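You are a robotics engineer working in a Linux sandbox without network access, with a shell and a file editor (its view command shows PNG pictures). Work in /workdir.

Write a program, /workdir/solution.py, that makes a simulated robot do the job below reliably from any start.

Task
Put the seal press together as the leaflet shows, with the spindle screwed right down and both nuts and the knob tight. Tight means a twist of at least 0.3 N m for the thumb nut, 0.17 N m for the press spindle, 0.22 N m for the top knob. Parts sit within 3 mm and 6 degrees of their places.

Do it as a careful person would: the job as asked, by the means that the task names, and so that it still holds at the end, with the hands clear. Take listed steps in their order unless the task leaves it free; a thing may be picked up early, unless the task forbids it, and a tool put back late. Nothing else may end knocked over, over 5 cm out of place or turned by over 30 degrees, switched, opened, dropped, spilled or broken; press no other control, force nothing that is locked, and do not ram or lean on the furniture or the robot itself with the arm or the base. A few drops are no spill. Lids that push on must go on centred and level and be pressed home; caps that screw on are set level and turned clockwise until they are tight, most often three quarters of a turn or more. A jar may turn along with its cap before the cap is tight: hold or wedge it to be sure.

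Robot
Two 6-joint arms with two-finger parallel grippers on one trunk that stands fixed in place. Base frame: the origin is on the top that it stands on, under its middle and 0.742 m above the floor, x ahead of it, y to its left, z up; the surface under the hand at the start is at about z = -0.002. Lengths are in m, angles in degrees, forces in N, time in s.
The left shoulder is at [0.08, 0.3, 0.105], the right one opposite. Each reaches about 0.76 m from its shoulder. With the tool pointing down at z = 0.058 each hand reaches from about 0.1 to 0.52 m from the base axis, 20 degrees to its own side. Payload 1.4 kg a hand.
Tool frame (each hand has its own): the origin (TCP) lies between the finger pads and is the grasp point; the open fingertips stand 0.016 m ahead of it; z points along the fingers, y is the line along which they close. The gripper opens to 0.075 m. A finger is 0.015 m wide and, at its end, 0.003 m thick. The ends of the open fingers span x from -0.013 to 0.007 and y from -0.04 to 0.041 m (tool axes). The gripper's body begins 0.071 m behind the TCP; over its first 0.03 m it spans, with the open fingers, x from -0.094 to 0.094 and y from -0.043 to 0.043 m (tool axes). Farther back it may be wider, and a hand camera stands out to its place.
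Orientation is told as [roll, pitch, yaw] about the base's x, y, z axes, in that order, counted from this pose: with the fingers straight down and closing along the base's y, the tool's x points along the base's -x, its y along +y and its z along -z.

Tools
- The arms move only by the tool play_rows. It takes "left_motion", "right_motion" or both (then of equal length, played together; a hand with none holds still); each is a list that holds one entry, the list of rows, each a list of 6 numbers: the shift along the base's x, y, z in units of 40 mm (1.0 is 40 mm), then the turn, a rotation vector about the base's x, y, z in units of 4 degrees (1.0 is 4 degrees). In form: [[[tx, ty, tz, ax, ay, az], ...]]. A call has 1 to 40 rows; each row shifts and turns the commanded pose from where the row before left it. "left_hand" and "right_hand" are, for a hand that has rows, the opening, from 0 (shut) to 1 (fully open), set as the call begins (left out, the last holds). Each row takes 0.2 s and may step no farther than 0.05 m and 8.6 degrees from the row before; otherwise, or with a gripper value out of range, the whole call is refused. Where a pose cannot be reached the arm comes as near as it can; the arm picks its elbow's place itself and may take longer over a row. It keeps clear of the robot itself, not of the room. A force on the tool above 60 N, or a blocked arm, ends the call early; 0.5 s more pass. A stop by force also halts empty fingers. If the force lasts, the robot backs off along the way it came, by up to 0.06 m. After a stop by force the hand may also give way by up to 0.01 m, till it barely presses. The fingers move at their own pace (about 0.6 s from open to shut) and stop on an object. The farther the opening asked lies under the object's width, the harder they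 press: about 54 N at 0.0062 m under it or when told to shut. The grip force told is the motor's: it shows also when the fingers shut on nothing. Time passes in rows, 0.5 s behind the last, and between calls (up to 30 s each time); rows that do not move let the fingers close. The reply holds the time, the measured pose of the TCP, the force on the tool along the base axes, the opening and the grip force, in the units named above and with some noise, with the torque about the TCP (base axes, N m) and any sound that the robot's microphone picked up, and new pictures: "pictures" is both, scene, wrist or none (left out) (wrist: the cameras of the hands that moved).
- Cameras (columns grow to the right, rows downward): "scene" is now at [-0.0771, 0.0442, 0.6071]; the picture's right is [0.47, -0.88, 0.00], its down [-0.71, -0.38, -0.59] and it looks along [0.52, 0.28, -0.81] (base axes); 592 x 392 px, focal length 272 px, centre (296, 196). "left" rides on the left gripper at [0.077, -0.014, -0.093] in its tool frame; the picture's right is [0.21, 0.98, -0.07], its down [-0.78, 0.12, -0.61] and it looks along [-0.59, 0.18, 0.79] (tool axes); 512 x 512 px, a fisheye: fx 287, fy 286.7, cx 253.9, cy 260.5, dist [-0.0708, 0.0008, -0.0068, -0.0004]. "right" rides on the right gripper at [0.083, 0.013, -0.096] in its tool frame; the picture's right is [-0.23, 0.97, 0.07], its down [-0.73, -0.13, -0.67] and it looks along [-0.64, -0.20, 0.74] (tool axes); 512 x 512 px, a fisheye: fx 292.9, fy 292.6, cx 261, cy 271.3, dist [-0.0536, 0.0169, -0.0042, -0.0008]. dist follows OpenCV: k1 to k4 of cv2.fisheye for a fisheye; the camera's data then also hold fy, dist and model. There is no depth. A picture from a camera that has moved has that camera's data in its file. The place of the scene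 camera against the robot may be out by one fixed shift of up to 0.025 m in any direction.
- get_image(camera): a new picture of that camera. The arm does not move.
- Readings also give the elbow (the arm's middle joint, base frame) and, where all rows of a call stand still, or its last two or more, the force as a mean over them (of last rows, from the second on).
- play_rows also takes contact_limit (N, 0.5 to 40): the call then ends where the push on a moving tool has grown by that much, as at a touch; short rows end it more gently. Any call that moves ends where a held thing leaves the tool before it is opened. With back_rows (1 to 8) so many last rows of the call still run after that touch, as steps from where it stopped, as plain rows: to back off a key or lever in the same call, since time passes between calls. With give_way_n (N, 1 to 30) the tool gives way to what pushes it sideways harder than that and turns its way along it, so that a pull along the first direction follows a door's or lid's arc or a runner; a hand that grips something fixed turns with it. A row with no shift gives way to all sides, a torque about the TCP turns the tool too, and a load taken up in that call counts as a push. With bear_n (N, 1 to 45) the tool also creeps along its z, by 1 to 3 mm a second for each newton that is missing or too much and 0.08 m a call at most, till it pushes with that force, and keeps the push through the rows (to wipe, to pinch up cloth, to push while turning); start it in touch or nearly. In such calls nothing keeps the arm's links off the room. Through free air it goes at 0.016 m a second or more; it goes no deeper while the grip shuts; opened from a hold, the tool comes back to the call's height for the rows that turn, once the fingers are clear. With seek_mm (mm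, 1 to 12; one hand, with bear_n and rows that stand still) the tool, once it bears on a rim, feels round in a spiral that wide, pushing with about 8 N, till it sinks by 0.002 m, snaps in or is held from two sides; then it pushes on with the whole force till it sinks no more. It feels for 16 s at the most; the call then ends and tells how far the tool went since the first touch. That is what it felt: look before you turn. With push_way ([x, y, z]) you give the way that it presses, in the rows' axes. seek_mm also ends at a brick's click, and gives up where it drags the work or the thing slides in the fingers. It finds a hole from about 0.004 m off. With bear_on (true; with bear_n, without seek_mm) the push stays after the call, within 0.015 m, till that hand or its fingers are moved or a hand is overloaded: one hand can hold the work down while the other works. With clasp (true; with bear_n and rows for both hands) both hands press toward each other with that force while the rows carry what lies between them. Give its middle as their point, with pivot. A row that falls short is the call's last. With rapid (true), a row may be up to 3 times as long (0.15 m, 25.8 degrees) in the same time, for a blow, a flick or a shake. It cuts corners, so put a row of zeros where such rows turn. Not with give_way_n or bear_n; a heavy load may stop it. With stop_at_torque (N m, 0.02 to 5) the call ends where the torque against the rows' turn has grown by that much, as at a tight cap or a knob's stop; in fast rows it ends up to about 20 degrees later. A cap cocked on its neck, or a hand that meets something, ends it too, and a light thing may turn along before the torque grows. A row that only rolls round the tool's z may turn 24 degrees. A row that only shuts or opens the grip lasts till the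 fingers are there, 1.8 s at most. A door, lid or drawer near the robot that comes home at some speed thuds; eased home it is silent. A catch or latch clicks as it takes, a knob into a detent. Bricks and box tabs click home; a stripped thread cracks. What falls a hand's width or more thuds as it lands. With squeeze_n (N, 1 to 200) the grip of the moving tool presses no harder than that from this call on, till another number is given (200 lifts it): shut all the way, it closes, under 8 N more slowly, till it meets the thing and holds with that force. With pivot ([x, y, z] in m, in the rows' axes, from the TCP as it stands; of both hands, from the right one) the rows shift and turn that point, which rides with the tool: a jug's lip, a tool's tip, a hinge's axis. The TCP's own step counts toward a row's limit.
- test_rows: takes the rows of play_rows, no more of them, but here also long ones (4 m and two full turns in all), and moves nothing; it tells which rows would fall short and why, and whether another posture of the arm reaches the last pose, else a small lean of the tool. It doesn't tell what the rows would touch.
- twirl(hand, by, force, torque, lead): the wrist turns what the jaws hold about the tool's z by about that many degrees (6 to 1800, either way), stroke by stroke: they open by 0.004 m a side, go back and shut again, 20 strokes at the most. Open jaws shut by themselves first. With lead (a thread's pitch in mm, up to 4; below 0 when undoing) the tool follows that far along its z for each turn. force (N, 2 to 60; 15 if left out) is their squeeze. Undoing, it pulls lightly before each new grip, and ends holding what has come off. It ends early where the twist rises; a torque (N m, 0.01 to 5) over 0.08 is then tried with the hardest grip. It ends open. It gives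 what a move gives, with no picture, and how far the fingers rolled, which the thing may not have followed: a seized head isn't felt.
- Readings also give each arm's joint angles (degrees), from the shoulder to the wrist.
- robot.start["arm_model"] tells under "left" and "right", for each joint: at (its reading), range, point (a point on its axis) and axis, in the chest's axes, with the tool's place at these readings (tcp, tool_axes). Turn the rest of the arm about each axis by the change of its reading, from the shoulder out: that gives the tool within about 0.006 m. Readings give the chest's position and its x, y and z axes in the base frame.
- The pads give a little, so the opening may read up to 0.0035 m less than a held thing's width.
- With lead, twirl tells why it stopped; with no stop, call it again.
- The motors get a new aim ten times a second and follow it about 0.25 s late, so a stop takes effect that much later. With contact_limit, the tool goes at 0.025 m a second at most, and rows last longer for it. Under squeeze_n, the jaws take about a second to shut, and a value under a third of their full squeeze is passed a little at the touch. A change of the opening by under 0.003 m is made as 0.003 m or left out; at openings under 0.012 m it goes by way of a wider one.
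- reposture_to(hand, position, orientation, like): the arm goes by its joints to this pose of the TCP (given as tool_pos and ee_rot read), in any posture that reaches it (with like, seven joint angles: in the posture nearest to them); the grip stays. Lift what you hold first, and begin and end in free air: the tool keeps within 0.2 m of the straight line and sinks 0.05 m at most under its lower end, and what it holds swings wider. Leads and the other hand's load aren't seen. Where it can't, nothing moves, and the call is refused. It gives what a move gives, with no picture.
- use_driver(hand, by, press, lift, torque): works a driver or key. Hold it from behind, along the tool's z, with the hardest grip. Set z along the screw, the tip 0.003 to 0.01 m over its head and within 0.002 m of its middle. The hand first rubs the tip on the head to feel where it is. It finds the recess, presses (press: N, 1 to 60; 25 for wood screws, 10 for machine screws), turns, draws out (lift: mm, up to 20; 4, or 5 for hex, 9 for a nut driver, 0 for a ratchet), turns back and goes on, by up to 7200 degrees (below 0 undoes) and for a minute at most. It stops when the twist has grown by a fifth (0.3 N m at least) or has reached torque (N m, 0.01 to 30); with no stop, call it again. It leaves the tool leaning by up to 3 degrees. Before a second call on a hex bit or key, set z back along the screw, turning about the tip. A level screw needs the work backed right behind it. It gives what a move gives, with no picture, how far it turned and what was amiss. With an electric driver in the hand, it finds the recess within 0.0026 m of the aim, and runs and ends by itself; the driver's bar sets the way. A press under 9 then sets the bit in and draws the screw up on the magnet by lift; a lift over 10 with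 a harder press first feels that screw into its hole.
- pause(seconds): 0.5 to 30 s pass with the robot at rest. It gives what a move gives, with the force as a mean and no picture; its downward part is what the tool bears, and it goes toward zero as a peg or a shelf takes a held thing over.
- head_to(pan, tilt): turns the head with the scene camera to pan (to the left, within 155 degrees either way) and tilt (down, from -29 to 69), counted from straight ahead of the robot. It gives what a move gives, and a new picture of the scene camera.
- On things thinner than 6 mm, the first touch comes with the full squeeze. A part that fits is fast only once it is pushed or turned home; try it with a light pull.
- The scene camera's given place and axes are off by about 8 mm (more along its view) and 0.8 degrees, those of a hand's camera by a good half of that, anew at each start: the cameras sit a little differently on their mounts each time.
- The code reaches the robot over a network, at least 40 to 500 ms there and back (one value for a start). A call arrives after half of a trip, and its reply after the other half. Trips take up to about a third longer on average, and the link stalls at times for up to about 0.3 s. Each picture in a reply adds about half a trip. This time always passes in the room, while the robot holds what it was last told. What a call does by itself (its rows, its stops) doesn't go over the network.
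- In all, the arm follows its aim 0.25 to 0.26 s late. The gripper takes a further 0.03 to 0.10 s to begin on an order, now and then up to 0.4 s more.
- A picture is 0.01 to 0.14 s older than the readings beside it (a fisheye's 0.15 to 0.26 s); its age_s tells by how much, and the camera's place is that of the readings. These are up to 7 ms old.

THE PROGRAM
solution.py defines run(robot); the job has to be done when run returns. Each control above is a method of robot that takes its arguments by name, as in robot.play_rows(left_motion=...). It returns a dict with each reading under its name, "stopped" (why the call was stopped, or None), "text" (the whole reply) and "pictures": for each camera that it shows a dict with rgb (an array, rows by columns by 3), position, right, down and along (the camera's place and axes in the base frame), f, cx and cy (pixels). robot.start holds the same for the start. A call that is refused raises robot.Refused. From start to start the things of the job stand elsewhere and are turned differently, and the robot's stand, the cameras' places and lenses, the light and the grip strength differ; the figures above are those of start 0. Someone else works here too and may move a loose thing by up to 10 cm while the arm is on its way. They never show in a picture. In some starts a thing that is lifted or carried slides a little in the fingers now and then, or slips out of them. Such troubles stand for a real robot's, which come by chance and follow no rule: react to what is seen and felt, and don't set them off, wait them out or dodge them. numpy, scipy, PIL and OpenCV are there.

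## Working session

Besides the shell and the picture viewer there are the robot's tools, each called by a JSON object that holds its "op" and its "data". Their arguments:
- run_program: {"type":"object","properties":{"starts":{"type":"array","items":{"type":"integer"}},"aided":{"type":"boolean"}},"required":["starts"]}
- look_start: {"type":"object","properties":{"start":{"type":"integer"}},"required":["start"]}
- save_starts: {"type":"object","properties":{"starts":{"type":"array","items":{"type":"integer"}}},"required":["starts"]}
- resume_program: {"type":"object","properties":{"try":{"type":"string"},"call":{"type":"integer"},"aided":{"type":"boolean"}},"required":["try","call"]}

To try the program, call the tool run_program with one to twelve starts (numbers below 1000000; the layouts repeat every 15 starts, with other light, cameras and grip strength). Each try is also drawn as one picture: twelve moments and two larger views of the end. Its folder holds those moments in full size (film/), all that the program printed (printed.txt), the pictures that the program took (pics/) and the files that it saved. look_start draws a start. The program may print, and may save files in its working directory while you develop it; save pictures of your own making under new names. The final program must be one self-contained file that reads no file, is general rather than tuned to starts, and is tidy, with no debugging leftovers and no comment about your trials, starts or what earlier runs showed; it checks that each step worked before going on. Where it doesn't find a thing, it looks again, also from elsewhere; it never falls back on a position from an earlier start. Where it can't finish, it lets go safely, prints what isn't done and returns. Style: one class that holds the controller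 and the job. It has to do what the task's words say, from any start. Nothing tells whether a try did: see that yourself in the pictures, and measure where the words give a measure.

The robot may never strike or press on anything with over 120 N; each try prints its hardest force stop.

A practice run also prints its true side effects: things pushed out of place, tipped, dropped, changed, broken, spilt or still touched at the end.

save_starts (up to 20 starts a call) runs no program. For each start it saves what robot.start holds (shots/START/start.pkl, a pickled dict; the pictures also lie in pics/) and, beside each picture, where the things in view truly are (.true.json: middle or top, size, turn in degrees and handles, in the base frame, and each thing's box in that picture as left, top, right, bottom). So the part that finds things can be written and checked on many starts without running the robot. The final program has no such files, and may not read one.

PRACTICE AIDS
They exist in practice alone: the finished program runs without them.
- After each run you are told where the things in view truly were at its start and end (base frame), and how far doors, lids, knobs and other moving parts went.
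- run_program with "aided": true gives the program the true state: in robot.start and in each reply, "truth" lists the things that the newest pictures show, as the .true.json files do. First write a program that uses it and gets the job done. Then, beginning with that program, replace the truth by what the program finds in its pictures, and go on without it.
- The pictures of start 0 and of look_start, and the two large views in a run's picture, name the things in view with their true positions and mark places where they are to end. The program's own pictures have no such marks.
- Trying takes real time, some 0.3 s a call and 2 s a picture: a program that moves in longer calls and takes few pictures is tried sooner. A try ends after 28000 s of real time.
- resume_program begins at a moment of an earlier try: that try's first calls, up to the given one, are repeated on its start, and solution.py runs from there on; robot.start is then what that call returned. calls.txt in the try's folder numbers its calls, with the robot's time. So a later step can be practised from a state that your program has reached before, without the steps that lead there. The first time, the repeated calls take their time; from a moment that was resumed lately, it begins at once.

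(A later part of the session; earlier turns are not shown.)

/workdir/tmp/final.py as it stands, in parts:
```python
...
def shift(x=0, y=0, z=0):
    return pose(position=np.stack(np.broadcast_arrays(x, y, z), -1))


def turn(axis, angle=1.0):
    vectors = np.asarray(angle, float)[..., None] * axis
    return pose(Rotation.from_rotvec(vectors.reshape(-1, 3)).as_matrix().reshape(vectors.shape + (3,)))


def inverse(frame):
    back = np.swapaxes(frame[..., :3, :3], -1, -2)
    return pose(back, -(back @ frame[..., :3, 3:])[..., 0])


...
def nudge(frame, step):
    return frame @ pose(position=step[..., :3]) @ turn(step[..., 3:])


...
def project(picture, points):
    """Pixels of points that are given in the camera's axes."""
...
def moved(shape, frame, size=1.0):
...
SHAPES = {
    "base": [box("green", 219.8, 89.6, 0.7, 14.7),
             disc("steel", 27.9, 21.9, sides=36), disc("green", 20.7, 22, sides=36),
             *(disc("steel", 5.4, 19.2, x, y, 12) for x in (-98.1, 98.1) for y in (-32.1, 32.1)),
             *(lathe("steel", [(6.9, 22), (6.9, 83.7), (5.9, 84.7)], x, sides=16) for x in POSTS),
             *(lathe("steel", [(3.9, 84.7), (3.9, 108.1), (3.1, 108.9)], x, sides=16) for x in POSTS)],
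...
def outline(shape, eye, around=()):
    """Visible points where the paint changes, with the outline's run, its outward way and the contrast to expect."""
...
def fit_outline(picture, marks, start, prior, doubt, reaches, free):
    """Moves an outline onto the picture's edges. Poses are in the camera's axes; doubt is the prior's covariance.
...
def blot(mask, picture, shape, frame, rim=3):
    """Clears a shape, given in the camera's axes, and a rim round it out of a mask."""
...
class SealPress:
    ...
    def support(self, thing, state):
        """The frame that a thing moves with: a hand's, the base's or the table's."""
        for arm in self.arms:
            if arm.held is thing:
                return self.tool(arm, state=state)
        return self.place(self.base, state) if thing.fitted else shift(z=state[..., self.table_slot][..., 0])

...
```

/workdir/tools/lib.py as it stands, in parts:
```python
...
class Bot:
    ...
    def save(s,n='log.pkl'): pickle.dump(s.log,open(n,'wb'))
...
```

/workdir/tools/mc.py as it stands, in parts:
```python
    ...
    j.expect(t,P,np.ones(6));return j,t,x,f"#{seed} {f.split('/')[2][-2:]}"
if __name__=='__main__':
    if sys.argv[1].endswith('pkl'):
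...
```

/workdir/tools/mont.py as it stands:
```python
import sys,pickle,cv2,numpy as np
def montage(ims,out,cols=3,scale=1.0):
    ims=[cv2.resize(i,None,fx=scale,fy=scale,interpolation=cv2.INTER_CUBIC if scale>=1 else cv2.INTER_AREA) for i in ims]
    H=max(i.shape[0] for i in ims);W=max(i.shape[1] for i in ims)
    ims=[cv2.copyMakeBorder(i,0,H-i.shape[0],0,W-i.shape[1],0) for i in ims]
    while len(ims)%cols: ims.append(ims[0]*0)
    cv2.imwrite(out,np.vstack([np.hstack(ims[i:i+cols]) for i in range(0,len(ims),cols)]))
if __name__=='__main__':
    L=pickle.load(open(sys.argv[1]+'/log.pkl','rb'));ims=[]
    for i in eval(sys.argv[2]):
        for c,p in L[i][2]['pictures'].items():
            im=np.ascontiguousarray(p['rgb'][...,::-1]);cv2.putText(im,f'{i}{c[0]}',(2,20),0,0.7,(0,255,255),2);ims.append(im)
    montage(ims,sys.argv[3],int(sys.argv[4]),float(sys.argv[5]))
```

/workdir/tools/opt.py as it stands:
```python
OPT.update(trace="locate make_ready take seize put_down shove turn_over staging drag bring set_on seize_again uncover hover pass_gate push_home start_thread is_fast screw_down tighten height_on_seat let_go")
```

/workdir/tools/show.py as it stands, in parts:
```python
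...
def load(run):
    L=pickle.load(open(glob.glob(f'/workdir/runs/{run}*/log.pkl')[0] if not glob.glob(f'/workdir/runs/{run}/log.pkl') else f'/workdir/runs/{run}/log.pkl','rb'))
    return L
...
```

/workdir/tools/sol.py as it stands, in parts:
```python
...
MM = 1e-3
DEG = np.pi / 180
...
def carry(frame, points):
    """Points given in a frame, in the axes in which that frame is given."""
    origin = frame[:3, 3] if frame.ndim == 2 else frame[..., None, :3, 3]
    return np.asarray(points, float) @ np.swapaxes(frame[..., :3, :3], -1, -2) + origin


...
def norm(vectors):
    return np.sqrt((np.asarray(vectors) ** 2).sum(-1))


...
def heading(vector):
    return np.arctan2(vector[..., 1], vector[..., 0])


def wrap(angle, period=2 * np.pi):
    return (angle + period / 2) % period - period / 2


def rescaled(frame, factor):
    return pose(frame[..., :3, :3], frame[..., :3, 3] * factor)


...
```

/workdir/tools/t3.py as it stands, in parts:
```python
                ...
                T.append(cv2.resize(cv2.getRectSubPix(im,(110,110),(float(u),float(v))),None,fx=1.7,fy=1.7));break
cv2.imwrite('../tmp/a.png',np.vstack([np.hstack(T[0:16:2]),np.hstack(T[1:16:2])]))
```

```bash
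cd /workdir/tools && ls ../runs/046_start116/*.pkl | tr '\n' ' ' | sed 's#../runs/046_start116/##g'; echo; grep -n "spindle" ../runs/046_start116/dev.txt | tr -s ' ' | cut -c1-170 | sed -n 1,70p; cat d3.py
```

```text
log.pkl look_0003_look.pkl look_0015_look.pkl look_0089_look.pkl look_0143_look.pkl look_0266_look.pkl look_0407_look.pkl look_0443_look.pkl look_0525_look.pkl look_0649_look.pkl look_0651_look.pkl look_0710_look.pkl look_0712_look.pkl look_0739_look.pkl look_0741_look.pkl look_0743_look.pkl look_0838_look.pkl look_0949_look.pkl mark_0013_die.pkl mark_0087_sleeve.pkl mark_0141_sleeve.pkl mark_0264_plate.pkl mark_0405_bridge.pkl mark_0441_nut.pkl mark_0523_nut.pkl mark_0647_spindle.pkl mark_0836_flyarm.pkl mark_0947_knob.pkl mark_1082_end.pkl 
88:[3 5s] see cand spindle face 90 m 21.67 sc 0.78 col 0.72 sh 1.00 len 57 [563. -151. 14.]
89:[3 5s] see cand spindle face 90 m 17.98 sc 0.68 col 0.47 sh 0.99 len 61 [645. -129. 14.]
90:[3 5s] see cand spindle face 90 m 17.85 sc 0.71 col 0.50 sh 1.00 len 57 [534. -134. 14.]
91:[3 5s] see cand spindle face 90 m 21.95 sc 0.75 col 0.63 sh 1.00 len 59 [618. -146. 14.]
92:[3 5s] see cand spindle face 90 m 24.87 sc 0.82 col 0.62 sh 0.99 len 60 [593. -143. 14.]
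93:[3 5s] FOUND spindle True face 90 sc 0.82 col 0.62 len 60 chi 2 [569. -135. 14.] err [-18.9 6.7 -1.7] true [0.596 -0.141 0.016] yaw 15.0 tilt 90
121:[15 40s] see spindle OK sc 0.47 sh 1.00 len 202 d 0.29 chi 8 [2. 7.2 -12.1 10.1 0.3 0.2] err [-3.4 4.8 -0.5] true [0.596 -0.141 0.016] yaw 15.0 tilt 90
231:[143 208s] see spindle OK sc 0.54 sh 0.58 len 174 d 0.19 chi 0 [-0.9 1.2 1.7 -1. -0.8 0.5] err [-4.2 3.2 -0.1] true [0.596 -0.141 0.016] yaw 15.0 tilt 90
471:[525 765s] see spindle no sc 0.36 sh 1.00 len 221 d 0.27 chi -1 [-2.2 -0.3 -0.2 1.3 2.8 0.3] err [-4.3 3.4 0.1] true [0.596 -0.141 0.016] yaw 15.0 tilt 90
482:[525 765s] see cand spindle face 90 m 17.21 sc 0.76 col 0.63 sh 1.00 len 188 [562. -146. 17.]
483:[525 765s] see cand spindle face 90 m 16.59 sc 0.60 col 0.59 sh 1.00 len 201 [646. -158. 17.]
484:[525 765s] see cand spindle face 90 m 0.00 sc 0.52 col 0.76 sh 1.00 len 232 [615. -136. 17.]
485:[525 765s] FOUND spindle True face 90 sc 0.76 col 0.63 len 188 chi 4 [607. -141. 16.] err [3. -2. 0.4] true [0.596 -0.141 0.016] yaw 15.0 tilt 90
546:[647 988s] === MARK spindle cpu 70 wall 1204
549:[647 988s] > height_on_seat spindle 0
551:[647 988s] > make_ready spindle 0
552:[647 988s] > locate spindle
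556:[649 991s] see cand spindle face 90 m 15.78 sc 0.60 col 0.43 sh 1.00 len 202 [631. -148. 17.]
557:[649 991s] see cand spindle face 90 m 12.42 sc 0.63 col 0.40 sh 1.00 len 195 [545. -148. 17.]
558:[649 991s] see cand spindle face 90 m 0.00 sc 0.50 col 0.51 sh 1.00 len 225 [602. -154. 17.]
559:[649 991s] see cand spindle face 90 m 0.00 sc 0.48 col 0.65 sh 1.00 len 211 [518. -142. 17.]
560:[649 991s] see cand spindle face 90 m 13.52 sc 0.64 col 0.41 sh 1.00 len 199 [570. -146. 17.]
561:[649 991s] see cand spindle face 90 m 15.56 sc 0.59 col 0.43 sh 1.00 len 202 [654. -134. 17.]
562:[649 991s] FOUND spindle True face 90 sc 0.60 col 0.43 len 202 chi 1 [600. -142. 18.] err [11.8 0. 1.6] true [0.596 -0.141 0.016] yaw 15.0 tilt 90
566:[651 998s] see cand spindle face 90 m 13.90 sc 0.64 col 0.49 sh 1.00 len 262 [562. -162. 17.]
567:[651 998s] see cand spindle face 90 m 16.05 sc 0.58 col 0.54 sh 1.00 len 274 [630. -110. 17.]
568:[651 998s] see cand spindle face 90 m 0.00 sc 0.50 col 0.58 sh 1.00 len 283 [622. -150. 17.]
569:[651 998s] see cand spindle face 90 m 12.98 sc 0.61 col 0.49 sh 1.00 len 272 [538. -162. 17.]
570:[651 998s] see cand spindle face 90 m 14.39 sc 0.67 col 0.51 sh 1.00 len 248 [579. -139. 17.]
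571:[651 998s] see cand spindle face 90 m 14.95 sc 0.56 col 0.48 sh 1.00 len 266 [661. -117. 17.]
572:[651 998s] FOUND spindle True face 90 sc 0.58 col 0.54 len 274 chi 9 [599. -146. 19.] err [10. -2. 2.9] true [0.596 -0.141 0.016] yaw 15.0 tilt 90
574:[651 998s] > staging spindle 0
578:[653 1007s] see spindle OK sc 0.52 sh 1.00 len 322 d 0.19 chi 6 [3.1 -1.9 -5. -0.1 -0.7 1.] err [12.3 -0.4 1.2] true [0.596 -0.141 0.016] yaw 15.0 tilt 90
579:[653 1007s] > take right spindle [-4.3 -0. 45.1]
580:[653 1007s] > seize right spindle [-4.3 -0. 45.1]
581:[668 1025s] see spindle OK sc 0.58 sh 1.00 len 322 d 0.19 chi 14 [1. 3.6 -1.8 5.2 -0.9 -0.3] err [13.7 0.3 1.1] true [0.596 -0.141 0.016] yaw 15.0 tilt 90
582:[670 1028s] see spindle OK sc 0.63 sh 1.00 len 345 d 0.18 chi 13 [1.4 3.3 -0.6 4.4 -1.1 -0.2] err [14.6 0.5 0.8] true [0.596 -0.141 0.016] yaw 15.0 tilt 90
584:[676 1035s] see spindle held no sc 0.53 sh 0.72 len 262 d 0.16 chi -1 [-1.1 1.2 -0.3 2.3 0.9 0.2] err [12.8 0.8 2.4] true [0.584 -0.144 0.041] yaw 13.0 tilt 91
585:[676 1035s] see spindle held no sc 0.58 sh 0.71 len 261 d 0.16 chi -1 [1.9 1.5 2.7 3.6 -5.1 0.2] err [12.8 0.8 2.4] true [0.584 -0.144 0.041] yaw 13.0 tilt 91
586:[676 1035s] see spindle held no sc 0.54 sh 0.72 len 269 d 0.16 chi -1 [-3. 1. -1.2 1.4 4.4 1.2] err [12.8 0.8 2.4] true [0.584 -0.144 0.041] yaw 13.0 tilt 91
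587:[676 1035s] see spindle held OK sc 0.53 sh 0.72 len 262 d 0.16 chi 7 [-1.1 1.2 -0.3 2.3 0.9 0.2] err [12.9 1.4 2.9] true [0.584 -0.144 0.041] yaw 13.0 tilt 91
595:[708 1070s] > locate spindle
603:[710 1073s] see cand spindle face 90 m 17.78 sc 0.69 col 0.48 sh 1.00 len 291 [317. -316. 17.]
604:[710 1073s] see cand spindle face 90 m 13.64 sc 0.57 col 0.30 sh 1.00 len 289 [403. -316. 17.]
605:[710 1073s] see cand spindle face 90 m 11.89 sc 0.53 col 0.34 sh 1.00 len 292 [377. -319. 17.]
606:[710 1073s] see cand spindle face 90 m 17.77 sc 0.69 col 0.48 sh 1.00 len 292 [295. -297. 17.]
607:[710 1073s] FOUND spindle True face 90 sc 0.69 col 0.48 len 291 chi 2 [356. -316. 17.] err [0.8 -1.1 0.8] true [0.347 -0.315 0.016] yaw -90.0 tilt 90
613:[712 1080s] see cand spindle face 90 m 18.43 sc 0.69 col 0.49 sh 1.00 len 301 [317. -316. 17.]
614:[712 1080s] see cand spindle face 90 m 12.63 sc 0.54 col 0.30 sh 1.00 len 301 [403. -316. 17.]
615:[712 1080s] see cand spindle face 90 m 12.84 sc 0.55 col 0.30 sh 1.00 len 302 [374. -322. 17.]
616:[712 1080s] see cand spindle face 90 m 18.52 sc 0.69 col 0.49 sh 1.00 len 301 [290. -310. 17.]
617:[712 1080s] FOUND spindle True face 90 sc 0.69 col 0.49 len 301 chi 1 [356. -316. 16.] err [1.1 -1.3 0.4] true [0.347 -0.315 0.016] yaw -90.0 tilt 90
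619:[712 1080s] > staging spindle 0
628:[714 1087s] see spindle OK sc 0.65 sh 1.00 len 299 d 0.18 chi 0 [1.6 -0.1 0.3 0. -0.3 -0.7] err [1.1 -1.2 0.1] true [0.347 -0.315 0.016] yaw -90.0 tilt 90
629:[714 1087s] > take right spindle [-5. -0. 42.6]
630:[714 1087s] > seize right spindle [-5. -0. 42.6]
631:[717 1091s] see spindle OK sc 0.65 sh 1.00 len 385 d 0.13 chi 1 [1. -0.3 0.2 -0.1 0.9 0.1] err [1.2 -1.3 -0.5] true [0.347 -0.315 0.016] yaw -90.0 tilt 90
632:[719 1094s] see spindle OK sc 0.59 sh 1.00 len 402 d 0.12 chi 1 [-1. 0.6 -1.6 0.6 0.2 0.1] err [0.1 -1.1 -0.2] true [0.347 -0.315 0.016] yaw -90.0 tilt 90
634:[725 1100s] see spindle held OK sc 0.70 sh 0.73 len 312 d 0.10 chi 7 [-0.8 0.2 0.6 0.4 2.5 -0.1] err [0.7 -0.6 -0.3] true [0.348 -0.314 0.051] yaw -91.0 tilt 90
642:[737 1115s] > locate spindle
649:[739 1119s] see cand spindle face 90 m 19.65 sc 0.64 col 0.71 sh 1.00 len 267 [405. -357. 17.]
650:[739 1119s] see cand spindle face 90 m 16.97 sc 0.63 col 0.66 sh 1.00 len 278 [363. -283. 17.]
651:[739 1119s] see cand spindle face 90 m 16.92 sc 0.63 col 0.66 sh 1.00 len 276 [384. -301. 17.]
652:[739 1119s] see cand spindle face 90 m 0.00 sc 0.48 col 0.18 sh 1.00 len 274 [416. -379. 17.]
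653:[739 1119s] see cand spindle face 90 m 16.79 sc 0.58 col 0.71 sh 1.00 len 280 [397. -333. 17.]
654:[739 1119s] FOUND spindle True face 90 sc 0.64 col 0.71 len 267 chi 24 [382. -314. 13.] err [-1.8 5.6 -2.8] true [0.388 -0.326 0.016] yaw -149.0 tilt 90
662:[741 1126s] see cand spindle face 90 m 13.51 sc 0.57 col 0.55 sh 1.00 len 290 [405. -361. 17.]
663:[741 1126s] see cand spindle face 90 m 18.24 sc 0.65 col 0.65 sh 1.00 len 288 [363. -287. 17.]
664:[741 1126s] see cand spindle face 90 m 17.76 sc 0.63 col 0.66 sh 1.00 len 273 [379. -307. 17.]
665:[741 1126s] see cand spindle face 90 m 10.75 sc 0.53 col 0.26 sh 1.00 len 275 [421. -381. 17.]
# d3.py run a b name : per call pose of the tool and truth of a thing
from sol import *
import sys
run=sys.argv[1];a,b=map(int,sys.argv[2:4]);name=sys.argv[4]
L=pickle.load(open(f'../runs/{run}/log.pkl','rb'))
for i in range(a,min(b,len(L))):
    n,k,r=L[i];h=[h for h in HANDS if h+'_motion' in k]
    if not h: continue
    h=h[0];T=told_tool(r,h)
    print(i,len(k[h+'_motion'][0]),(T[:3,3]/MM).round(),'z',T[:3,2].round(2),'F',r[h+'_force'],'w',r[h+'_grip_width'],r[h+'_grip_force'],k.get('squeeze_n',''),[(t['centre'],t['yaw'],t['tilt']) for t in r.get('truth') or [] if NAMES.get(t['name'])==name])
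```

```bash
cd /workdir/tools && cat > sd1.py <<'E'
# collects pictures of lying spindles
from sol import *
out=[]
for d in sorted(glob.glob('/workdir/runs/0[2-4]*_start*')):
    if not os.path.exists(d+'/log.pkl'):continue
    try:L=pickle.load(open(d+'/log.pkl','rb'))
    except Exception as e:print(d,e);continue
    for i,(n,k,r) in enumerate(L):
        F=[f for f in r.get('fits',[]) if f['kind']=='spindle' and f['ok'] and f['camera']!='scene' and 'eye' in f and 'free' in f]
        T=[t for t in r.get('truth') or [] if t['name']=='press spindle']
        if not F or not T:continue
        f,t=F[-1],T[0];p=r['pictures'][f['camera']]
        if 'file' not in p or not os.path.exists(p['file']):continue
        P=f['eye']@rescaled(f['frame'],f['size'])
        out.append(dict(run=d.split('/')[-1],i=i,f=f,t=t,p=p,P=P))
pickle.dump(out,open('../tmp/spindles.pkl','wb'))
print(len(out),out[0]['t'])
import collections
c=collections.Counter()
for o in out:
    if abs(o['t']['tilt']-90)<15:
        c[int(round(wrap(heading(o['P'][:,2])-o['t']['yaw']*DEG)/DEG/15))*15]+=1
print(sorted(c.items()))
E
python3 sd1.py
```

```text
3080 {'name': 'press spindle', 'centre': [0.514, -0.43, 0.012], 'size': [0.031, 0.031, 0.066], 'yaw': -81.0, 'tilt': 90, 'foot_top_z': [-0.01, 0.033]}
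[(-180, 25), (-165, 19), (-150, 54), (-135, 20), (-90, 138), (-75, 10), (-60, 2), (-30, 3), (-15, 8), (0, 373), (15, 3), (30, 7), (45, 1), (60, 4), (75, 6), (90, 145), (105, 3), (120, 3), (150, 2), (165, 9), (180, 2)]
```

```bash
cd /workdir/tools && cat > sd2.py <<'E'
from sol import *
D=[o for o in pickle.load(open('../tmp/spindles.pkl','rb')) if abs(o['t']['tilt']-90)<15]
for o in D:
    c=carry(o['P'],Z*0.0334*o['f']['size']);o['e']=(c-o['t']['centre'])/MM;o['along']=o['e']@o['P'][:3,2]
def picture(o):
    p=dict(o['p']);rgb=cv2.imread(p['file'])[...,::-1].copy()
    rgb=cv2.convertScaleAbs(rgb,alpha=130/np.clip(np.percentile(rgb.mean(2),70),80,130))
    p.update(rgb=rgb,light=cv2.GaussianBlur((rgb/np.float32(160))**2.2,(0,0),0.7),free=cv2.imdecode(o['f']['free'],0),arm=True)
    return p
if __name__=='__main__':
    print(len(D),np.histogram([o['along'] for o in D],np.arange(-24,16,2)))
    for o in D:
        if o['along']<-6 or norm(o['e'])>14:print(o['run'].replace('_start',':'),o['i'],o['f']['held'],o['e'].round(),round(o['along']),round(o['f']['score'],2))
E
python3 sd2.py
```

```text
837 (array([  0,   3,   1,   0,  10,  15,  25,   9,  15,  25, 117, 238, 208, 140,  19,   8,   1,   0,   0]), array([-24, -22, -20, -18, -16, -14, -12, -10,  -8,  -6,  -4,  -2,   0,   2,   4,   6,   8,  10,  12,  14]))
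023:42 105 False [6. 1. 3.] -6 0.79
023:42 156 False [ 8. -2.  1.] -8 0.81
023:42 189 False [ 8. -2.  1.] -8 0.79
023:42 226 False [ 8. -2.  1.] -8 0.79
023:42 259 False [ 8. -1.  1.] -8 0.81
023:42 291 False [ 8. -2.  2.] -8 0.81
023:42 325 False [ 9. -2.  1.] -8 0.83
027:57 15 False [-10.   1.  -0.] -10 0.73
027:57 434 False [ 6.  2. -2.] -6 0.71
027:59 5 False [12. -2. -0.] -12 0.6
028:73 13 False [16. -2.  2.] -15 0.45
028:73 153 False [14.  2.  3.] -14 0.64
028:73 179 False [12.  2.  6.] -12 0.44
028:73 181 False [15.  2.  3.] -15 0.45
028:73 248 False [14.  2.  1.] -15 0.61
028:73 331 False [14.  2.  2.] -14 0.62
028:74 338 False [-13.   9.   7.] 16 0.71
028:76 49 False [-12.  -2.  -1.] -12 0.58
028:76 235 False [-12.  -3.  -1.] -12 0.87
028:76 319 False [-11.  -3.  -1.] -12 0.73
028:76 338 False [-11.  -3.  -2.] -11 0.74
028:77 375 False [ 5. -4. -1.] -6 0.59
028:77 395 False [ 7. -4.  1.] -7 0.56
028:77 404 False [ 5. -6. -3.] -8 0.5
028:77 421 False [ 5. -8. -3.] -9 0.56
035:1002 15 False [-12.  -2.  -1.] -12 0.58
035:1052 5 False [-11.  -0.   3.] -11 0.53
035:1052 9 False [-11.  -0.   5.] -11 0.51
035:1052 11 False [-11.   0.   5.] -11 0.46
035:1052 13 False [-10.   0.   4.] -10 0.48
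035:1052 15 False [-12.   1.   3.] -12 0.55
035:1052 17 False [-11.  -0.   3.] -11 0.49
035:1052 30 False [-12.  -1.   3.] -11 0.43
035:1052 32 False [-12.  -0.   3.] -11 0.45
035:1052 34 False [-12.  -1.   3.] -11 0.44
035:1052 48 False [-12.  -1.   3.] -11 0.53
035:1052 178 False [-11.  -2.   4.] -10 0.47
035:1052 180 False [-11.  -1.   4.] -10 0.43
035:1052 182 False [-11.  -1.   4.] -10 0.45
035:1052 189 False [-10.  -2.   4.] -10 0.46
035:1052 246 False [-11.  -2.   3.] -11 0.44
035:1052 335 False [ 5. -9. -2.] -7 0.63
035:1061 416 False [15.  5. -0.] -16 0.54
035:1061 448 False [  6.   9. -10.] 9 0.55
035:1063 536 False [ 8. -0.  6.] -8 0.54
035:1063 759 False [9. 0. 6.] -8 0.56
036:78 17 False [-12.  10.   0.] 15 0.44
036:86 757 False [ 10.   5. -16.] 5 0.66
036:88 11 False [11.  2.  2.] -12 0.7
036:88 13 False [16.  3. -1.] -16 0.53
036:88 144 False [14.  2.  1.] -14 0.49
036:88 154 False [14.  2.  2.] -14 0.5
036:88 156 False [13.  2.  2.] -14 0.42
036:88 302 False [14.  1.  2.] -14 0.61
036:88 398 False [14.  2.  1.] -14 0.61
042:91 685 False [1. 8. 0.] -7 0.57
042:91 688 False [-1.  8.  1.] -6 0.62
042:91 690 False [-0.  8.  1.] -6 0.59
042:91 696 True [-1.  8.  1.] -6 0.66
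043:102 15 False [-9.  3. -1.] -9 0.53
043:102 138 False [-12.   2.   3.] -12 0.51
043:103 13 False [19. -4. -1.] -20 0.5
043:103 214 False [20. -1. -1.] -20 0.47
043:103 318 False [20. -2.  2.] -21 0.66
043:103 320 False [21. -2.  2.] -21 0.69
043:104 5 False [-11.   8.   6.] -14 0.55
043:104 11 False [-10.   5.   3.] -11 0.47
043:104 13 False [-9.  5.  2.] -10 0.43
043:104 484 False [-13.   8.   5.] 16 0.6
043:104 567 False [-5.  5.  6.] -7 0.52
043:106 735 False [  7.  12. -15.] -12 0.61
046:116 649 False [ 9. -0.  4.] -8 0.6
046:116 653 False [14. -0. -0.] -13 0.52
046:116 668 False [14. -0.  1.] -14 0.58
046:116 670 False [15.  0.  1.] -14 0.63
046:116 676 True [13.  1.  3.] -13 0.53
046:116 739 False [  4.   3. -14.] 1 0.64
046:131 797 True [ -1.  -7. -29.] 2 0.67
046:132 15 False [-13.   1.   2.] -13 0.51
046:133 13 False [16.  3. -1.] -16 0.5
046:133 172 False [13.  4.  1.] -14 0.52
046:133 299 False [14.  3.  1.] -15 0.61
046:133 393 False [15.  3. -0.] -15 0.65
046:136 49 False [ 7. 13. -8.] -13 0.44
046:136 331 False [ 4. 10. -5.] -9 0.49
```

```bash
cd /workdir/tools && cat > sd3.py <<'E'
from sd2 import *
S=SHAPES['spindle'];FLIP=shift(z=0.0797)@turn(X,np.pi)
def best_fit(p,frame):
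    marks=outline(S,inverse(frame)[:3,3]);rnd=np.random.default_rng(0);d=np.diag(np.square([1.5*MM]*3+[3*DEG]*3))
    fits=[fit_outline(p,marks,nudge(frame,s),frame,4*d,(4,3,2),p['free']) for s in np.vstack([np.zeros(6),rnd.multivariate_normal(np.zeros(6),d,6)])]
    fits=list(filter(None,fits))
    return max(fits,key=lambda f:f.support.sum()*f.score) if fits else None
def sil(p,shape,frame,rim=0):
    m=np.ones(p['free'].shape,np.uint8)
    for part in shape:
        px=project(p,carry(frame,part.corners))
        cv2.fillConvexPoly(m,cv2.convexHull((px*16).round().astype(np.int32)),0,shift=4)
    m=1-m
    return cv2.dilate(m,np.ones((2*rim+1,)*2,np.uint8)) if rim else m
def feats(o):
    p=picture(o);F=[o['f']['frame'],o['f']['frame']@FLIP]
    around=[part for k,T in o['f']['around'] for part in moved(SHAPES[k],T)]
    free=blot(p['free'].copy(),p,around,F[0],1)
    tone=np.log(p['light']+0.03)
    g=norm(cv2.morphologyEx(tone,cv2.MORPH_GRADIENT,np.ones((3,3))))
    res=[]
    for a,b in (F,F[::-1]):
        f=best_fit(p,a)
        own=(sil(p,S[1:2],a,0)&(1-sil(p,S,b,2))&free)>0
        res.append([f.score if f else 0,own.sum(),g[own].mean() if own.any() else 0,np.median(g[own]) if own.any() else 0])
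    ring=(sil(p,S,F[0],25)&(1-sil(p,S,F[0],8))&(1-sil(p,S,F[1],8))&free)>0
    return np.r_[np.ravel(res),np.median(g[ring]) if ring.any() else 0]
if __name__=='__main__':
    R=np.array([feats(o) for o in D]);np.save('../tmp/sdR.npy',R)
E
export OMP_NUM_THREADS=1 OPENBLAS_NUM_THREADS=1; time python3 sd3.py; cat > sd4.py <<'E'
from sd2 import *
R=np.load('../tmp/sdR.npy');al=np.array([o['along'] for o in D]);d=np.array([norm(o['f']['frame'][:3,3]) for o in D])
flip=al<-7.2;ok=(al>-5)&(al<7)
for name,v in (('score',R[:,0]-R[:,4]),('mean g',np.log((R[:,2]+.02)/(R[:,6]+.02))),('own/ring',np.log((R[:,3]+.01)/(R[:,8]+.01)))):
  for lab,m in (('near',d<.23),('far',d>=.23)):
    print(name,lab,'right',(ok&m).sum(),np.percentile(v[ok&m],[0,1,5,25,50]).round(2),'flipped',(flip&m).sum(),np.percentile(v[flip&m],[50,75,90,100]).round(2))
E
python3 sd4.py
```

```text
score near right 566 [-0.05 -0.01  0.04  0.1   0.15] flipped 35 [-0.04  0.03  0.08  0.17]
score far right 178 [-0.06 -0.03  0.01  0.08  0.12] flipped 37 [-0.03  0.01  0.06  0.15]
mean g near right 566 [-3.74 -3.45 -3.15  0.86  1.44] flipped 35 [-0.77  2.21  4.21  4.25]
mean g far right 178 [-2.69 -2.43 -0.11  1.1   1.56] flipped 37 [-1.12 -0.17  0.73  1.93]
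own/ring near right 566 [-3.3  -2.95 -2.77  0.81  1.56] flipped 35 [0.22 2.43 2.75 2.87]
own/ring far right 178 [-3.03 -2.7   0.13  1.46  2.  ] flipped 37 [0.27 0.95 1.91 2.55]
real	1m24.284s
user	1m22.241s
sys	0m0.573s
```

```bash
cd /workdir/tools && cat > sd5.py <<'E'
from sd3 import *
from mont import montage
R=np.load('../tmp/sdR.npy');al=np.array([o['along'] for o in D]);d=np.array([norm(o['f']['frame'][:3,3]) for o in D])
flip=al<-7.2;ok=(al>-5)&(al<7);v=R[:,0]-R[:,4]
def tile(j,txt=''):
    o=D[j];p=picture(o);fr=o['f']['frame'];c=project(p,carry(fr,Z*.04));h=int(290*.055/norm(carry(fr,Z*.04)))
    z=100/h;M=np.float32([[z,0,100-z*c[0]],[0,z,100-z*c[1]]])
    im=cv2.warpAffine(np.ascontiguousarray(p['rgb'][...,::-1]),M,(200,200),flags=cv2.INTER_CUBIC)
    for uv in o['f']['pixels']:cv2.circle(im,tuple(int(x) for x in (100+z*(uv-c)).round()),0,(0,255,0))
    cv2.putText(im,f"{o['run'].replace('_start',':')}@{o['i']}",(2,12),0,.42,(255,255,0),1);cv2.putText(im,txt,(2,195),0,.42,(0,0,255),1)
    return im
if __name__=='__main__':
    J=np.flatnonzero((d<.23)&(flip|ok&(v<0.0)))
    montage([tile(j,f"{al[j]:.0f} s{v[j]:.2f} g{R[j,2]:.2f}/{R[j,6]:.2f}") for j in J[:48]],'../tmp/a.png',8)
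E
python3 sd5.py
```

```text
(no output)
```

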